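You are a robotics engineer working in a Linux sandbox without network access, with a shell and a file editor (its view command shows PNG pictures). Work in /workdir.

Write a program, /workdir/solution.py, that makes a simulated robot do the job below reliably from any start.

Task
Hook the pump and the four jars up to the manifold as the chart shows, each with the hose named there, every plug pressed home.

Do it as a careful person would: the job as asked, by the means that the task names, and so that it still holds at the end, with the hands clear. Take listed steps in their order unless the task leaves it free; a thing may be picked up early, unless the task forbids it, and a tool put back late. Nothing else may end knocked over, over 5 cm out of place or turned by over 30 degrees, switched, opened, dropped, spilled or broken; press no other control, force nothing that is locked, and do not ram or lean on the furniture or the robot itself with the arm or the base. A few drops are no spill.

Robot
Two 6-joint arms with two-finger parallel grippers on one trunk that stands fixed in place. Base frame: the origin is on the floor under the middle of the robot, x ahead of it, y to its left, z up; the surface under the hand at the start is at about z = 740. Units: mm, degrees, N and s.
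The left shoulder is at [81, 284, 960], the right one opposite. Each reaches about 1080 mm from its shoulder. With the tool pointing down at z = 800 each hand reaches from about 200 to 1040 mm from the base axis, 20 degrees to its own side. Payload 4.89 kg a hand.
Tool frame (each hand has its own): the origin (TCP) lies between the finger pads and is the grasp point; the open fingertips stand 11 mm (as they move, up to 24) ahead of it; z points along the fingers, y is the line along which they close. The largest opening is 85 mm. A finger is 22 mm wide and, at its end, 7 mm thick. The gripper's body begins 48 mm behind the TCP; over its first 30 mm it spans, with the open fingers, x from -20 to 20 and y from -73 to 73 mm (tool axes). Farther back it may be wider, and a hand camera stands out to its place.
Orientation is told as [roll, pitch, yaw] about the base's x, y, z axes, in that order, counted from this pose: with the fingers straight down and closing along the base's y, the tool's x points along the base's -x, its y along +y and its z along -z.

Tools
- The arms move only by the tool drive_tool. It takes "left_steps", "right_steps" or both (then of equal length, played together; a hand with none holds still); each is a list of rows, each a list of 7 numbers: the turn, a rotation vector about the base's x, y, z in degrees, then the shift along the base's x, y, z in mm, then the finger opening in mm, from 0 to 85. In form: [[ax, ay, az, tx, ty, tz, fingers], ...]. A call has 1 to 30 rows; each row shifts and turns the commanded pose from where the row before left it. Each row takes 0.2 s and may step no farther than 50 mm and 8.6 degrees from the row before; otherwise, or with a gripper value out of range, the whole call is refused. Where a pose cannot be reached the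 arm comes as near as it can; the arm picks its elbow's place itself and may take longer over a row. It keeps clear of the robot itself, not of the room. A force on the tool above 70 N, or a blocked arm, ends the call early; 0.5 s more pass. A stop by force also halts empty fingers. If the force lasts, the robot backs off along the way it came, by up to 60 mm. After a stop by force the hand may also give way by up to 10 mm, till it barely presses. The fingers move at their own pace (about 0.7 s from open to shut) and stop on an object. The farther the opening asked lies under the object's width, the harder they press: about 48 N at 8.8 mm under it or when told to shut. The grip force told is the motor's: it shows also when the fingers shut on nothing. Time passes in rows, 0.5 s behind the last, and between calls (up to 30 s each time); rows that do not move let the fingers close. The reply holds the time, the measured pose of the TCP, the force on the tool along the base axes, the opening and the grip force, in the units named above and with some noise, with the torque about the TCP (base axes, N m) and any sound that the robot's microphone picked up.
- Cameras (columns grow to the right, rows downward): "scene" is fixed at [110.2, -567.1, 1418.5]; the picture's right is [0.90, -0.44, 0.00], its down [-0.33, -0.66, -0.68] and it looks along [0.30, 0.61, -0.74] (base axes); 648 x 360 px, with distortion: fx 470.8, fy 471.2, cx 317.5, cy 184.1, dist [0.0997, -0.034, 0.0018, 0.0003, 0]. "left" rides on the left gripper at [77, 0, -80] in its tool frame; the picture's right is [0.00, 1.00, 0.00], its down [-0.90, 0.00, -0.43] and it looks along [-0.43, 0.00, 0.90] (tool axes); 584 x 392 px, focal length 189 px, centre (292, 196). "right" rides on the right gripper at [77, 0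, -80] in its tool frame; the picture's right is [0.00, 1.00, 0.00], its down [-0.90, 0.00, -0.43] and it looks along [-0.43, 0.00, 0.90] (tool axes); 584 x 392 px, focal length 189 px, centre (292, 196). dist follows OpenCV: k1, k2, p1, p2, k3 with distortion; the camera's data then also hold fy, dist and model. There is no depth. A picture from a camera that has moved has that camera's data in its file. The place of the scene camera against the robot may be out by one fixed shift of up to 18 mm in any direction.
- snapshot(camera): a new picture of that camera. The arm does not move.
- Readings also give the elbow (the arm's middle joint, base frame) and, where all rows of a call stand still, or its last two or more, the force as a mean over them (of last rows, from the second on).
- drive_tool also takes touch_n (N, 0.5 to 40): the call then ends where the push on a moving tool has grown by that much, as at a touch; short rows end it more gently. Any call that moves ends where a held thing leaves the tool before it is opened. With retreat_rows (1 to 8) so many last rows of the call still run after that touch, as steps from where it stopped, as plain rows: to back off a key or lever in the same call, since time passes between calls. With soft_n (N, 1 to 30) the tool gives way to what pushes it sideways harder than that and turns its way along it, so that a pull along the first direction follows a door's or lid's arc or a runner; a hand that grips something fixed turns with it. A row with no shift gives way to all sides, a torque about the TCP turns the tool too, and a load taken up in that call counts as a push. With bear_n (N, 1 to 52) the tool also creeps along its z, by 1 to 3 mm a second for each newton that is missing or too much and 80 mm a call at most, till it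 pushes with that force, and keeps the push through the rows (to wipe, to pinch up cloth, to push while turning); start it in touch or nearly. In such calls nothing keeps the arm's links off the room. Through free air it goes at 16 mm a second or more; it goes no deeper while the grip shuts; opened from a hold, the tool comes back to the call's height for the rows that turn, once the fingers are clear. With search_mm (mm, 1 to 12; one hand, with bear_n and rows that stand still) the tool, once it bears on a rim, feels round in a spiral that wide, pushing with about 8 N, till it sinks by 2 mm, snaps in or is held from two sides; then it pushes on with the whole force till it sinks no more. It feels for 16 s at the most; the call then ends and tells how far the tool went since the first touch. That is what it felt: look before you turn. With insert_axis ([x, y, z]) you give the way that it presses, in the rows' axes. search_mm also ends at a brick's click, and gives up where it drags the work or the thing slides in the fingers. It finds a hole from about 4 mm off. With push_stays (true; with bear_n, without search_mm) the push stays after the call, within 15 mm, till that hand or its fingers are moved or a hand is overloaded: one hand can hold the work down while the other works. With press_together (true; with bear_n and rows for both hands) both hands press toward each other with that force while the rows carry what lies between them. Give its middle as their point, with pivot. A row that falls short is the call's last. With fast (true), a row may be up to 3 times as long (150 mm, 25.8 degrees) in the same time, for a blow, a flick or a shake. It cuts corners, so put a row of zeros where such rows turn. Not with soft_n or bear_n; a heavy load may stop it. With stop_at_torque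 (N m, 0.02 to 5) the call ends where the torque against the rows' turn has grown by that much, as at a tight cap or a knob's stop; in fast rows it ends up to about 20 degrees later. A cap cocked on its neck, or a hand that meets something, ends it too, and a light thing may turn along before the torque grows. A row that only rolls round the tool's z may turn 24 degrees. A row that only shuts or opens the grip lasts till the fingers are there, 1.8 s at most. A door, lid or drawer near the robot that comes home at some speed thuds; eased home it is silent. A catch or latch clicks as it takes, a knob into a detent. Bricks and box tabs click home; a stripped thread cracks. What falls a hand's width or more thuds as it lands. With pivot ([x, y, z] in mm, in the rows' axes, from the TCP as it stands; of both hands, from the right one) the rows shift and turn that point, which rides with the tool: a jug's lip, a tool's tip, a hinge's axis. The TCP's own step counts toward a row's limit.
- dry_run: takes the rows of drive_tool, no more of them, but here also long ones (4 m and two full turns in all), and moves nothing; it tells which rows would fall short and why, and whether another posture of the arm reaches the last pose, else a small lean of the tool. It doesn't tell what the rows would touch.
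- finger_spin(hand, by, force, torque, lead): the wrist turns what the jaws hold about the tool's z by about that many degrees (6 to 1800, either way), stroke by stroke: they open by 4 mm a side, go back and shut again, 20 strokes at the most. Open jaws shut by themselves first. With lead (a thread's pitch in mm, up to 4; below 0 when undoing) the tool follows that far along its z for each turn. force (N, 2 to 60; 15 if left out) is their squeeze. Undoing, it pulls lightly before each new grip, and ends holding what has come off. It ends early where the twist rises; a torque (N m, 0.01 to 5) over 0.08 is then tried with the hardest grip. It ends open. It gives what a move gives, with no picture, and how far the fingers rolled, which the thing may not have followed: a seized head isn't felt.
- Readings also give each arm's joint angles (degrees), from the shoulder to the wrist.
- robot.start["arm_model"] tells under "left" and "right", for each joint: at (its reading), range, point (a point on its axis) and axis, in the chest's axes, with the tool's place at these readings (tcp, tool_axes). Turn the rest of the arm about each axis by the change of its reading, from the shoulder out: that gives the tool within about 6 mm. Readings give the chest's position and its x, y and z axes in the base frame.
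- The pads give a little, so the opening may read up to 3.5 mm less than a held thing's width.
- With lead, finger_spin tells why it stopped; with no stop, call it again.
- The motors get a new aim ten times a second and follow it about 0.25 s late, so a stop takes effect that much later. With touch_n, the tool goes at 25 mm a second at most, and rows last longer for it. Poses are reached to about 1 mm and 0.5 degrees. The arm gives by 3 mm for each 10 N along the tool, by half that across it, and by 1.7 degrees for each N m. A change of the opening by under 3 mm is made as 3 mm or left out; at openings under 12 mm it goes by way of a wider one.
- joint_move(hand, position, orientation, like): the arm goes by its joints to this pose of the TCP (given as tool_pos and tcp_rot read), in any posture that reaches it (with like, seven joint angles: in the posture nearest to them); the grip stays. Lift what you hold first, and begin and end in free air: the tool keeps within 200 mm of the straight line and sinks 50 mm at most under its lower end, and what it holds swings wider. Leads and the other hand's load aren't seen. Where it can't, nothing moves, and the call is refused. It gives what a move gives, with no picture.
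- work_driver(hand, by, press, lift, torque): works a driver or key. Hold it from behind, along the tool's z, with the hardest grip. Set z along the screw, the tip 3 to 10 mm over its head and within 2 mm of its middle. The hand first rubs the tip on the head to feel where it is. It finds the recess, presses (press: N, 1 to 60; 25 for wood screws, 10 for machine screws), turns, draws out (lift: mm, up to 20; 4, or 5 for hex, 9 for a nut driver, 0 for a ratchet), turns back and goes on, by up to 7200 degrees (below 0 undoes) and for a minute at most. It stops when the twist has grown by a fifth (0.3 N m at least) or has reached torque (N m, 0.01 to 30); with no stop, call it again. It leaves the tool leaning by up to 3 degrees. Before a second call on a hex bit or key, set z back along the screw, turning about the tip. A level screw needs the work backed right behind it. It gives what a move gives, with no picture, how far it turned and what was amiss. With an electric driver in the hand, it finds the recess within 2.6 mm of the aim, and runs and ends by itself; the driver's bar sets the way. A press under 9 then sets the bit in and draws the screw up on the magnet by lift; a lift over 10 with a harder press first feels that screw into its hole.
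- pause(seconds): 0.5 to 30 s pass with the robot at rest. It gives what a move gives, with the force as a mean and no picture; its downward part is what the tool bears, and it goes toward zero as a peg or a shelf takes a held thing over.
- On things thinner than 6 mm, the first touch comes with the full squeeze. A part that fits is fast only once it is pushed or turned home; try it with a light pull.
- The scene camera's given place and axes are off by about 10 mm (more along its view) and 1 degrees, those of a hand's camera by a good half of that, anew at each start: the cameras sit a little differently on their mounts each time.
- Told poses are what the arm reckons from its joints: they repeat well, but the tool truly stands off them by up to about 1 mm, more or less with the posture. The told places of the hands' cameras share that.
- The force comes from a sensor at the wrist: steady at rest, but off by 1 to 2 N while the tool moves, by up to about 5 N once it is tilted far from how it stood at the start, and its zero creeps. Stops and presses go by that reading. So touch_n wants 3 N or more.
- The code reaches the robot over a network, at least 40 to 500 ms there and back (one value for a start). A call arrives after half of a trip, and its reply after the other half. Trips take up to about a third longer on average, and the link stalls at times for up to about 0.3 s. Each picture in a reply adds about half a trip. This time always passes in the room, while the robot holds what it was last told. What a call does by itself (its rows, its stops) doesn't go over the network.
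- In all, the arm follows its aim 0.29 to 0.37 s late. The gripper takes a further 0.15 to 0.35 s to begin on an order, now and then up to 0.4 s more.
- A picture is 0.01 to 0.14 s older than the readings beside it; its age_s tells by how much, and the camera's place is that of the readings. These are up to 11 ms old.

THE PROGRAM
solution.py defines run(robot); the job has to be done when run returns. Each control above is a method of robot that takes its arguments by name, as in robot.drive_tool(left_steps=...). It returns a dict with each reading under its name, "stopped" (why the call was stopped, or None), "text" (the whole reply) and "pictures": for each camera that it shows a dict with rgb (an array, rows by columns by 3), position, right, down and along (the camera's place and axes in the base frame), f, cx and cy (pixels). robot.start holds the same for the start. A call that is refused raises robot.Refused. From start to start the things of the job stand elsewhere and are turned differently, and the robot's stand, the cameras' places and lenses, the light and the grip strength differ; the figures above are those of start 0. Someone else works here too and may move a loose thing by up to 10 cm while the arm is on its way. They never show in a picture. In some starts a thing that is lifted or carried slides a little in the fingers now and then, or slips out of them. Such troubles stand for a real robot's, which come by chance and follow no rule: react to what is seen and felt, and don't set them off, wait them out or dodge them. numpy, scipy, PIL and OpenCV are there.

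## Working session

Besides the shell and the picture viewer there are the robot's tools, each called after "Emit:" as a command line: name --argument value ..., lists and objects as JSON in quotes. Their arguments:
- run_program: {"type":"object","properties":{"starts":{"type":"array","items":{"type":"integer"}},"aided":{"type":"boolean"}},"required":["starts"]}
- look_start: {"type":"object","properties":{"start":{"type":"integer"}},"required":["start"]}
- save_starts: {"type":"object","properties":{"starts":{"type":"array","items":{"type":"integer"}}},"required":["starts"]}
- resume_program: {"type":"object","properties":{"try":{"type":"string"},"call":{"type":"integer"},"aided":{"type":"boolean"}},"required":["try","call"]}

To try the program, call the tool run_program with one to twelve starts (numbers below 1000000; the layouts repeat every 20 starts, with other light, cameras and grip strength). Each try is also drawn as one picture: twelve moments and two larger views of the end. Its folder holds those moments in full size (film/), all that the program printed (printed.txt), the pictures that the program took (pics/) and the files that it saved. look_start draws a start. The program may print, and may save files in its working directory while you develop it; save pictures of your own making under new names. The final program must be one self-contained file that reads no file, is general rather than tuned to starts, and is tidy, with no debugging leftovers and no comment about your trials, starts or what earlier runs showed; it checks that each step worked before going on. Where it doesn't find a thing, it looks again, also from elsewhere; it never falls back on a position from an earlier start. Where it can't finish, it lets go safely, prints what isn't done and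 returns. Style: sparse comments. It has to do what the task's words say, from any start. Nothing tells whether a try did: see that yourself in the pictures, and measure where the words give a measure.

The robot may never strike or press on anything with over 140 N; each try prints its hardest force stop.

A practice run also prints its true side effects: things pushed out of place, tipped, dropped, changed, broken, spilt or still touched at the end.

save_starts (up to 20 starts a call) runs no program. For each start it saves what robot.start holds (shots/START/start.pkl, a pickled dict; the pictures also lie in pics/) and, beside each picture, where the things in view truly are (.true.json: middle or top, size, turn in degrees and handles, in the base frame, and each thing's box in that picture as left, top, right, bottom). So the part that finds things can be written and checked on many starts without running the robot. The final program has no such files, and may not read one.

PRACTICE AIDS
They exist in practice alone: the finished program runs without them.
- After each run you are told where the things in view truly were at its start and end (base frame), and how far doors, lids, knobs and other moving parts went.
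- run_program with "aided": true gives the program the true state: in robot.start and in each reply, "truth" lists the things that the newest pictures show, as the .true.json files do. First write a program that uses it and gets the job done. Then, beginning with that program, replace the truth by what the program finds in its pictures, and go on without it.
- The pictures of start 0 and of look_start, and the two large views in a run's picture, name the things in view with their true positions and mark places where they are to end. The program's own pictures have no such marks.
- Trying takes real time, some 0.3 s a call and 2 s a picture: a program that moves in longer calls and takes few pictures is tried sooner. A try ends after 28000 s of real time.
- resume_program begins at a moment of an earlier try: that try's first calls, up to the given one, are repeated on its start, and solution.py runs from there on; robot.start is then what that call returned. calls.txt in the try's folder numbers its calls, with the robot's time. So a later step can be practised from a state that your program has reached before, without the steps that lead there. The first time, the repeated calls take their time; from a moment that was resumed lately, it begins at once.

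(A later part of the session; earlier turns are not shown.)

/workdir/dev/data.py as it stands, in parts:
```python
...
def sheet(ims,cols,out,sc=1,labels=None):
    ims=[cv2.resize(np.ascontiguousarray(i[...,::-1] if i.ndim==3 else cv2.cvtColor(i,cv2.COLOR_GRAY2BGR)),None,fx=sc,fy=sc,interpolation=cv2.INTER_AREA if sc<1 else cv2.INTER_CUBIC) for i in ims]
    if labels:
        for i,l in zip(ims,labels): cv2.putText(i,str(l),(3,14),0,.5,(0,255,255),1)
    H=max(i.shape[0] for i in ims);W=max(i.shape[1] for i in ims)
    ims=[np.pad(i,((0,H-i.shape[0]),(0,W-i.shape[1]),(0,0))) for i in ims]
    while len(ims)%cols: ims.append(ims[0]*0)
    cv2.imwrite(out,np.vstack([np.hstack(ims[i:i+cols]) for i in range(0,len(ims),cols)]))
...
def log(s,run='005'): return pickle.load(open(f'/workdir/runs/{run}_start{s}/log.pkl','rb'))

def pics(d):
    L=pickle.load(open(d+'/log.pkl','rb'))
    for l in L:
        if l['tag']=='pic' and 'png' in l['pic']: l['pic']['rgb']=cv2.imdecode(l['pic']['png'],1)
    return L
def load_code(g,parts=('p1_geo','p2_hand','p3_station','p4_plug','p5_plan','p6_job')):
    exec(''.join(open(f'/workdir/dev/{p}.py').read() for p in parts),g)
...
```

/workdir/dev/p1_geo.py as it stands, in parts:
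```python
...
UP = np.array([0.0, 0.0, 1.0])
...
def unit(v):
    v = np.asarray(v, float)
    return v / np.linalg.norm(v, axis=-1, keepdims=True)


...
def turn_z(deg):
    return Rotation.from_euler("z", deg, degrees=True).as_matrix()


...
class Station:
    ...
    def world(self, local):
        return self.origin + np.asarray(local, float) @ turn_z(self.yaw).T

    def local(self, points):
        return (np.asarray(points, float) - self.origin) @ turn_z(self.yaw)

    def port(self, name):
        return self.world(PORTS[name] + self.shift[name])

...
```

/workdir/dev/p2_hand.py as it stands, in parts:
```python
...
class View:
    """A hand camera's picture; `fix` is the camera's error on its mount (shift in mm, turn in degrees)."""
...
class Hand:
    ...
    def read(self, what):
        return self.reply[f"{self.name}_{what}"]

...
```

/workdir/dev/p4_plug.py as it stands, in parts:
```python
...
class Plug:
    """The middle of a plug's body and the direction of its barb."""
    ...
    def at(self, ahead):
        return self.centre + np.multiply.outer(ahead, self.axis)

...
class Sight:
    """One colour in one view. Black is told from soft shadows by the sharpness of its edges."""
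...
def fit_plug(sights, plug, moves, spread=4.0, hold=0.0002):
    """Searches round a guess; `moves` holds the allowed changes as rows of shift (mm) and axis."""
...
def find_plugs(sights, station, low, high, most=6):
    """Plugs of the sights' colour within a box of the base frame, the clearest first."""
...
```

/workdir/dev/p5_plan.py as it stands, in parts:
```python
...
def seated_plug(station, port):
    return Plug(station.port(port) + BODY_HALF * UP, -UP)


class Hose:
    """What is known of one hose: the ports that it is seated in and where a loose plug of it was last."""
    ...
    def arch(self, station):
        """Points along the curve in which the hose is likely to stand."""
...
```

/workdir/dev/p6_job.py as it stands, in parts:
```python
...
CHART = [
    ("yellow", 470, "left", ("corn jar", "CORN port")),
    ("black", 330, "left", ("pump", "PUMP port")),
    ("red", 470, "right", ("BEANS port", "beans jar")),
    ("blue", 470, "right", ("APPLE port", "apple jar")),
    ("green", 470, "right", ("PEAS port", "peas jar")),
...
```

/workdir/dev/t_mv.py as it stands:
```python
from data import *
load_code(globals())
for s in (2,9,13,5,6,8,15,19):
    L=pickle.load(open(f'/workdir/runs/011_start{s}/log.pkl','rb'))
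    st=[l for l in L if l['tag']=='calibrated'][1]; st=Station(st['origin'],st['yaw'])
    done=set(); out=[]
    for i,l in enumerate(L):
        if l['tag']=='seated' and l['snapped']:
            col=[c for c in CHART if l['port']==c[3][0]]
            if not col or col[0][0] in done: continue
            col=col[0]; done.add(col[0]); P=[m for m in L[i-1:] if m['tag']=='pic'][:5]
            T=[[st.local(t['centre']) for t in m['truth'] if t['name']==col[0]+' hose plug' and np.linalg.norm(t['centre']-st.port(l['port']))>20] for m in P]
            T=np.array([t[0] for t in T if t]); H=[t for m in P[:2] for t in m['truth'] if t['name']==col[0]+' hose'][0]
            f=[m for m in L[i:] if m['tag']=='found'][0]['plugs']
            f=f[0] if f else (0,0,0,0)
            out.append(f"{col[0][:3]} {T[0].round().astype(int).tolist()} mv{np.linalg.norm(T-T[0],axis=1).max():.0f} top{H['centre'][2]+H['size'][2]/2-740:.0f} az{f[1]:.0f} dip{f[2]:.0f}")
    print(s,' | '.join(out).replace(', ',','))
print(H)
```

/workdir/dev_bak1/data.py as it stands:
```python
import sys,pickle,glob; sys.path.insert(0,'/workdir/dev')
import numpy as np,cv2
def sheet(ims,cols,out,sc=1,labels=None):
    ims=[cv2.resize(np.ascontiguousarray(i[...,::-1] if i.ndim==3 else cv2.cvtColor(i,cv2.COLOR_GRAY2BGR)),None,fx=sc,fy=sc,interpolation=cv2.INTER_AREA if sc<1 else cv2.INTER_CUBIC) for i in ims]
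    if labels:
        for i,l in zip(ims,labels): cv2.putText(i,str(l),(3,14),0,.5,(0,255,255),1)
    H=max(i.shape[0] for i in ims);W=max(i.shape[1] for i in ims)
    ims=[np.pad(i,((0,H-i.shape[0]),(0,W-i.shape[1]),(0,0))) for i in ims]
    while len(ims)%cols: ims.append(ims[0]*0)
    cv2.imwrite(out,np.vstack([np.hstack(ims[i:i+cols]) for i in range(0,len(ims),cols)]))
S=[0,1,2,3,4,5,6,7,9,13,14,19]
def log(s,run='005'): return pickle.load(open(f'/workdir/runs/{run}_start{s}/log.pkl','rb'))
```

```bash
cd /workdir/dev; python - <<'E'
p=open('t_mv.py').read()
p=p.replace("top{H['centre'][2]+H['size'][2]/2-740:.0f}","top{H['top_z']-740:.0f}/{mt:.0f}").replace("print(H)\n","")
p=p.replace("            f=f[0] if f","            ho=Hose(*col); ho.seated=[l['port']]; c=st.world(T[0]); ho.loose=Plug(c,unit(c-st.port(l['port']))*[1,1,0]-0.4*UP); mt=ho.arch(st)[:,2].max()-740\n            f=f[0] if f")
open('t_mv.py','w').write(p)
E
python t_mv.py
```

```text
2 yel [-129,374,17] mv0 top222/284 az-29 dip11 | bla [-141,290,23] mv12 top189/198 az-61 dip-3 | red [-128,-383,16] mv0 top133/175 az74 dip-0 | blu [-112,-471,16] mv0 top125/207 az60 dip-0 | gre [-130,-315,16] mv0 top149/218 az43 dip-1
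9 yel [-134,368,18] mv0 top223/283 az-28 dip10 | bla [-145,283,25] mv11 top192/197 az-60 dip0 | red [-142,-370,17] mv0 top138/174 az70 dip-0 | blu [-135,-458,17] mv0 top123/206 az54 dip-0 | gre [-135,-301,17] mv0 top151/217 az39 dip-0
13 yel [-131,376,16] mv0 top223/275 az-31 dip10 | bla [-95,238,18] mv0 top163/199 az-20 dip-0 | red [-163,-370,15] mv0 top137/176 az67 dip-0 | blu [-157,-465,15] mv0 top124/208 az52 dip-0 | gre [-161,-308,15] mv0 top147/218 az46 dip-0
5 yel [-126,377,16] mv0 top220/285 az-30 dip9 | bla [-135,294,21] mv1 top181/198 az-35 dip46 | red [-156,-374,15] mv0 top136/175 az68 dip-0 | blu [-141,-460,15] mv0 top125/207 az53 dip-0 | gre [-158,-305,15] mv0 top149/218 az44 dip-0
6 yel [-140,366,18] mv0 top224/284 az-28 dip13 | bla [-150,279,24] mv52 top204/198 az-57 dip38 | red [-133,-380,16] mv0 top139/175 az71 dip-0 | blu [-124,-472,16] mv0 top125/206 az57 dip-0 | gre [-129,-316,16] mv0 top153/217 az44 dip-0
8 yel [-127,370,17] mv0 top219/284 az-29 dip10 | bla [-138,288,22] mv0 top180/197 az-31 dip44 | red [-136,-374,16] mv0 top139/175 az70 dip-0 | blu [-122,-461,16] mv0 top125/206 az55 dip-0 | gre [-138,-306,16] mv0 top148/217 az42 dip-0
15 yel [-125,372,17] mv0 top223/285 az-29 dip12 | bla [-118,288,23] mv48 top180/198 az-50 dip-8 | red [-105,-383,17] mv0 top132/175 az75 dip-0 | blu [-100,-467,16] mv0 top126/207 az61 dip-0 | gre [-114,-307,18] mv5 top159/218 az48 dip-0
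19 yel [-128,377,16] mv0 top220/285 az-30 dip10 | bla [-112,290,21] mv5 top185/198 az-38 dip49 | red [-130,-374,16] mv0 top141/176 az70 dip-0 | blu [-134,-459,15] mv0 top125/207 az54 dip-0 | gre [-127,-302,15] mv0 top156/218 az40 dip-0
```

```bash
cd /workdir/dev; cat > t_bench.py <<'E'
from data import *
load_code(globals())
import os
if not os.path.exists('/tmp/bench.pkl'):
    B=[]
    for d in sorted(glob.glob('/workdir/runs/01[1-9]_*')):
        if not os.path.exists(d+'/log.pkl'): continue
        L=pics(d); st=[l for l in L if l['tag']=='calibrated'][1]; st=Station(st['origin'],st['yaw']); seen=[]
        for i,l in enumerate(L):
            if l['tag']=='found' and l['colour']=='black':
                P=[m for m in L[:i] if m['tag']=='pic'][-3:]
                T=[[t for t in m['truth'] if t['name']=='black hose plug' and t['centre'][2]<785] for m in P]
                for t in T[0]:
                    c=np.array(t['centre'])
                    if all(any(np.linalg.norm(c-u['centre'])<1.5 for u in tt) for tt in T) and np.linalg.norm(c[:2]-P[0]['pose'][:2])<170 and not any(np.linalg.norm(c-x)<3 for x in seen):
                        seen.append(c); B.append((d[-11:],P[0]['n'],st.origin,st.yaw,c,90-t['tilt'],[{k:m[k] for k in ('pic','pose','op','fix')} for m in P]))
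    for b in B:
        for m in b[-1]: m['pic'].pop('png',None)
    pickle.dump(B,open('/tmp/bench.pkl','wb'))
B=pickle.load(open('/tmp/bench.pkl','rb'))
def bench(verbose=True):
    E=[]
    for d,n,o,yaw,c,dip,P in B:
        st=Station(o,yaw); S=[Sight(View(m['pic'],m['pose'],m['op'],m['fix']),'black') for m in P]
        F=find_plugs(S,st,c-[60,60,12],c+[60,60,60],4)
        f=min(F,key=lambda p:np.linalg.norm(p.at(6)-c)-p.quality*20) if F else None
        E.append((np.linalg.norm(f.at(6)-c),abs(f.dip()-dip),f.quality) if f else (99,99,0))
        if verbose: print(d[-7:],n,f'dip{dip}',(f.at(6)-c).round(1) if f else None,np.round(E[-1][1:],2))
    E=np.array(E); print('median',np.median(E,0).round(2),'p85',np.percentile(E[:,:2],85,axis=0).round(1),'minq',np.sort(E[:,2])[:4].round(2),'bad',(E[:,0]>3).sum(),len(E))
if __name__=='__main__': bench()
E
time python t_bench.py
```

```text
start13 24 dip0 [0.5 0.3 1.1] [0.   0.53]
start13 24 dip0 [1.6 0.4 1.1] [0.   0.45]
start13 31 dip29 [-0.1 -0.1  2.4] [6.93 0.38]
start15 25 dip0 [1.  0.4 0.4] [0.   0.61]
start15 25 dip0 [ 1.1  0.3 -3.2] [3.63 0.54]
start15 35 dip56 [ 1.2 -0.7 -0.1] [5.79 0.38]
start15 53 dip66 None [99  0]
start15 101 dip81 None [99  0]
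start19 26 dip0 [-0.3  0.4  0.6] [0.   0.67]
start19 26 dip0 [0.1 0.4 0.6] [0.   0.62]
_start2 23 dip0 [-0.1  0.3  0.2] [0.   0.82]
_start2 23 dip0 [-0.3  0.3  0.2] [0.   0.83]
_start5 26 dip0 [0.2 0.3 0.8] [0.  0.8]
_start5 26 dip0 [-0.2  0.3  0.8] [0.   0.77]
_start5 33 dip41 [-1.3  1.1 -1.3] [5.65 0.66]
_start6 25 dip0 [ 0.1 -0.6 -0.5] [0.   0.79]
_start6 25 dip0 [ 0.6 -0.5 -0.5] [0.   0.79]
_start8 23 dip0 [-0.6 -0.6 -0.4] [0.   0.82]
_start8 23 dip0 [-1.2 -0.7 -0.4] [0.  0.8]
_start8 30 dip40 [-2.2  0.1 -2.5] [3.59 0.64]
_start9 23 dip0 [-0.9  1.2 -1.2] [0.   0.82]
_start9 23 dip0 [-0.9  1.4 -1.2] [0.   0.85]
_start9 43 dip41 [-0.5  0.9 -1.3] [4.92 0.58]
median [1.38 0.   0.66] p85 [3.1 5.7] minq [0.   0.   0.38 0.38] bad 4 23
real	0m25.246s
user	0m25.275s
sys	0m0.414s
```

```bash
cd /workdir; grep -E "^c2(2[2-9]|3[0-9]) " runs/011_start9/notes.txt | grep -E "press|shoulder" | cut -c1-120; cd dev; cat > t_v.py <<'E'
from data import *
load_code(globals())
L=pics('/workdir/runs/011_start9'); P={l['n']:l for l in L if l['tag']=='pic'}
st=[l for l in L if l['tag']=='calibrated'][1]; st=Station(st['origin'],st['yaw'])
for n in (47,48,49,50): print(n,[(st.local(t['centre']).round().tolist(),t['yaw'],t['tilt']) for t in P[n]['truth'] if t['name']=='black hose plug'])
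sheet([P[n]['pic']['rgb'][60:330,150:440] for n in (47,48,49)],3,'/tmp/a.png',1.6)
E
python t_v.py; cd ..; grep -h " hole " runs/011_*/notes.txt | cut -d' ' -f5- | tr '\n' ' ' | sed 's/off=//g; s/, /,/g'
```

```text
c223 t297 p48 press off=[357.2, 351.1, 10.1] f=[0.9, -1.9, 5.6] heard=None
c224 t298 p48 press off=[357.4, 351.0, 9.4] f=[0.1, -1.7, 15.6] heard=None
c225 t299 p48 press off=[357.3, 350.6, 8.1] f=[-1.2, -0.8, 29.9] heard=None
c230 t306 p48 shoulder off=[-0.5, -0.2, 9.1, -0.4, -0.1]
c231 t307 p48 press off=[360.1, 356.8, 13.9] f=[1.0, 0.1, 11.3] heard=None
c232 t308 p48 press off=[360.5, 357.0, 12.4] f=[1.4, -0.8, 22.2] heard=None
c233 t308 p48 press off=[361.0, 356.7, 10.6] f=[1.2, -0.2, 30.0] heard=None
c234 t309 p48 press off=[361.0, 356.2, 10.0] f=[0.0, 0.9, 43.2] heard=None
c235 t310 p48 press off=[361.0, 356.1, 9.6] f=[0.7, -1.9, 54.5] heard=None
47 [([-118.0, 247.0, 23.0], -58.0, 49), ([-53.0, 138.0, 81.0], -100.0, 1)]
48 [([-65.0, 42.0, 115.0], 89.0, 3), ([-53.0, 138.0, 81.0], -100.0, 0)]
49 [([-64.0, 43.0, 55.0], 89.0, 1), ([-53.0, 138.0, 81.0], -100.0, 0)]
50 [([-64.0, 43.0, 55.0], 89.0, 1), ([-53.0, 138.0, 81.0], -100.0, 0)]
[-0.47,-0.64] [-0.99,0.33] [-0.15,-0.06] [-0.82,0.16] [1.0,-0.8] [-0.9,0.25] [0.79,-0.09] [-0.7,0.35] [0.61,-0.23] [-0.54,0.43] [0.35,-0.18] [-0.44,-0.26] [-0.14,0.33] [0.08,-0.04] [0.25,0.33] [0.31,-0.43] [-0.08,-0.07] [0.45,-0.57] [-0.19,-0.4] [-0.7,0.02] [0.18,-0.26] [-0.28,-0.11] [0.35,-0.14] [0.11,0.11] [-0.31,0.09] [0.05,0.48] [0.2,0.07] [0.26,0.55] [-0.85,0.13] [0.62,0.15] [-0.35,-0.25] [-0.29,-0.2] [-0.72,0.49] [1.8,-0.7] [-1.9,0.8] [1.2,-0.5] [-0.62,0.87] [0.47,-0.84] [-0.04,-0.14] [-0.32,0.14] [0.2,-0.24] [0.05,0.04] [0.06,0.32] [0.07,-0.25] [0.39,0.4] [0.23,0.29] [0.73,0.48] [0.25,0.28] [0.36,0.35] [1.4,0.6] [0.4,0.82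] [0.51,0.74] [0.36,0.29] [0.8,0.78] [0.23,0.33] [0.27,0.21] [0.46,0.24] [0.44,-0.19] [-0.27,0.11] [0.69,0.41] [0.55,0.97] [0.02,0.17] [-0.75,-0.27] [-1.4,0.7] [1.2,-0.3] [-0.13,0.55] [0.69,0.27] [0.83,0.53] [0.04,0.74] [1.6,0.7] [-0.0,1.0] [1.4,1.9] [0.06,0.03] [1.8,-0.6] [-2.7,0.4] [0.1,-0.38] [-1.5,0.1] [-0.4,-1.2] 
```

View /tmp/a.png

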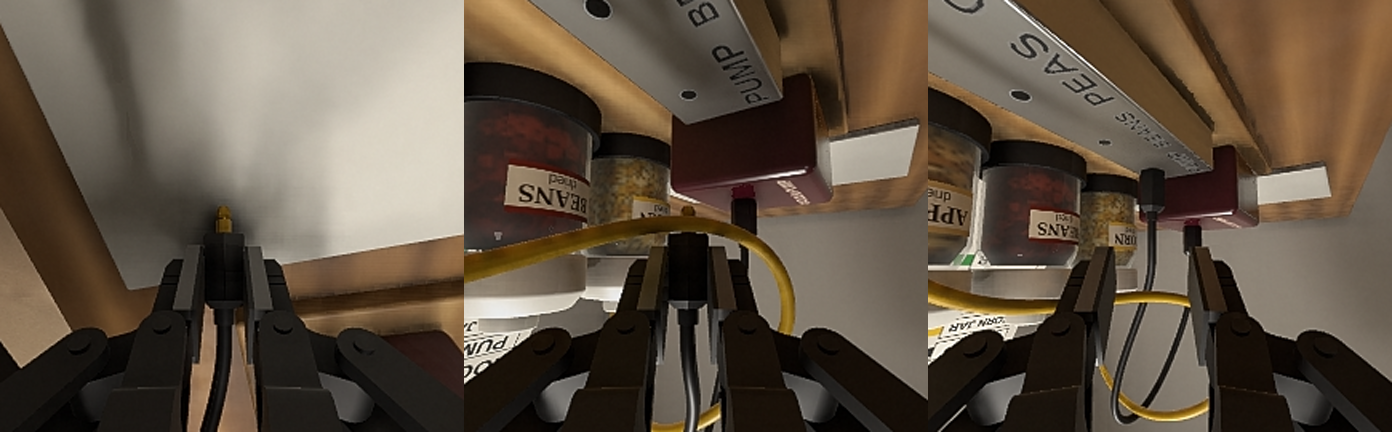

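```bash
cd /workdir/dev; cat > t_seat.py <<'E'
from data import *
load_code(globals())
R={}
for d in sorted(glob.glob('/workdir/runs/011_*')):
    L=pics(d); C=[l for l in L if l['tag']=='calibrated']; out=[]
    for i,l in enumerate(L):
        if l['tag']=='seated':
            col=[c for c in CHART if l['port'] in c[3]][0]; m=L[i-1]; c=C[m['hand']=='left']; st=Station(c['origin'],c['yaw'])
            s=Sight(View(m['pic'],m['pose'],m['op'],m['fix']),col[0]); p=seated_plug(st,l['port'])
            side=turn_z(m['pose'][3])[:,1]
            f=fit_plug([s],p,np.array([[0,0,1,0,0,0],[*side*.4,0,0,0]]),3.0)
            out.append(f"{f.centre[2]-p.centre[2]:+.1f}/{f.quality:.2f}"+('' if l['snapped'] else '!'))
    print(d[-7:],' '.join(out))
E
python t_seat.py
```

```text
start13 -1.0/0.43 +10.4/0.29 +3.2/0.21 -0.1/0.61 +1.4/0.60 +1.4/0.50 -0.2/0.57 -0.4/0.40 -2.0/0.52
start15 -1.5/0.41 -2.7/0.36 -4.3/0.33 +0.9/0.43 +0.3/0.69 -1.4/0.49 +0.6/0.67 -2.8/0.49 +0.3/0.64
start19 -1.5/0.54 +5.7/0.24 -2.5/0.22 +0.8/0.25 +1.5/0.59 +1.1/0.69 -2.3/0.48 -1.0/0.55 -1.6/0.37 -1.4/0.52
_start2 -0.0/0.59 -0.3/0.55 -3.9/0.21 +1.1/0.21 +1.5/0.32 +1.3/0.61 -2.7/0.51 -1.7/0.56 -2.1/0.41 +0.1/0.69
_start5 +1.7/0.56 -0.1/0.49 -2.5/0.28 +0.8/0.21 -0.7/0.66 +0.7/0.64 -0.8/0.61 +2.8/0.53 -1.5/0.49 +0.7/0.63
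_start6 +1.9/0.63 -0.9/0.46 -3.5/0.26 +1.4/0.27 +0.8/0.47 +0.8/0.66 +2.5/0.45 +1.5/0.59 -1.8/0.40 -1.6/0.55
_start8 +1.5/0.56 +0.9/0.61 -0.6/0.54 +1.2/0.21 -0.1/0.49 +1.2/0.54 -0.2/0.55 -0.9/0.68 +0.3/0.55 -0.4/0.72
_start9 +2.0/0.64 +2.9/0.52 -2.9/0.38 +4.6/0.31! +0.6/0.33 +0.4/0.68 -2.4/0.50 -1.2/0.51 -2.2/0.43 +0.9/0.64
```

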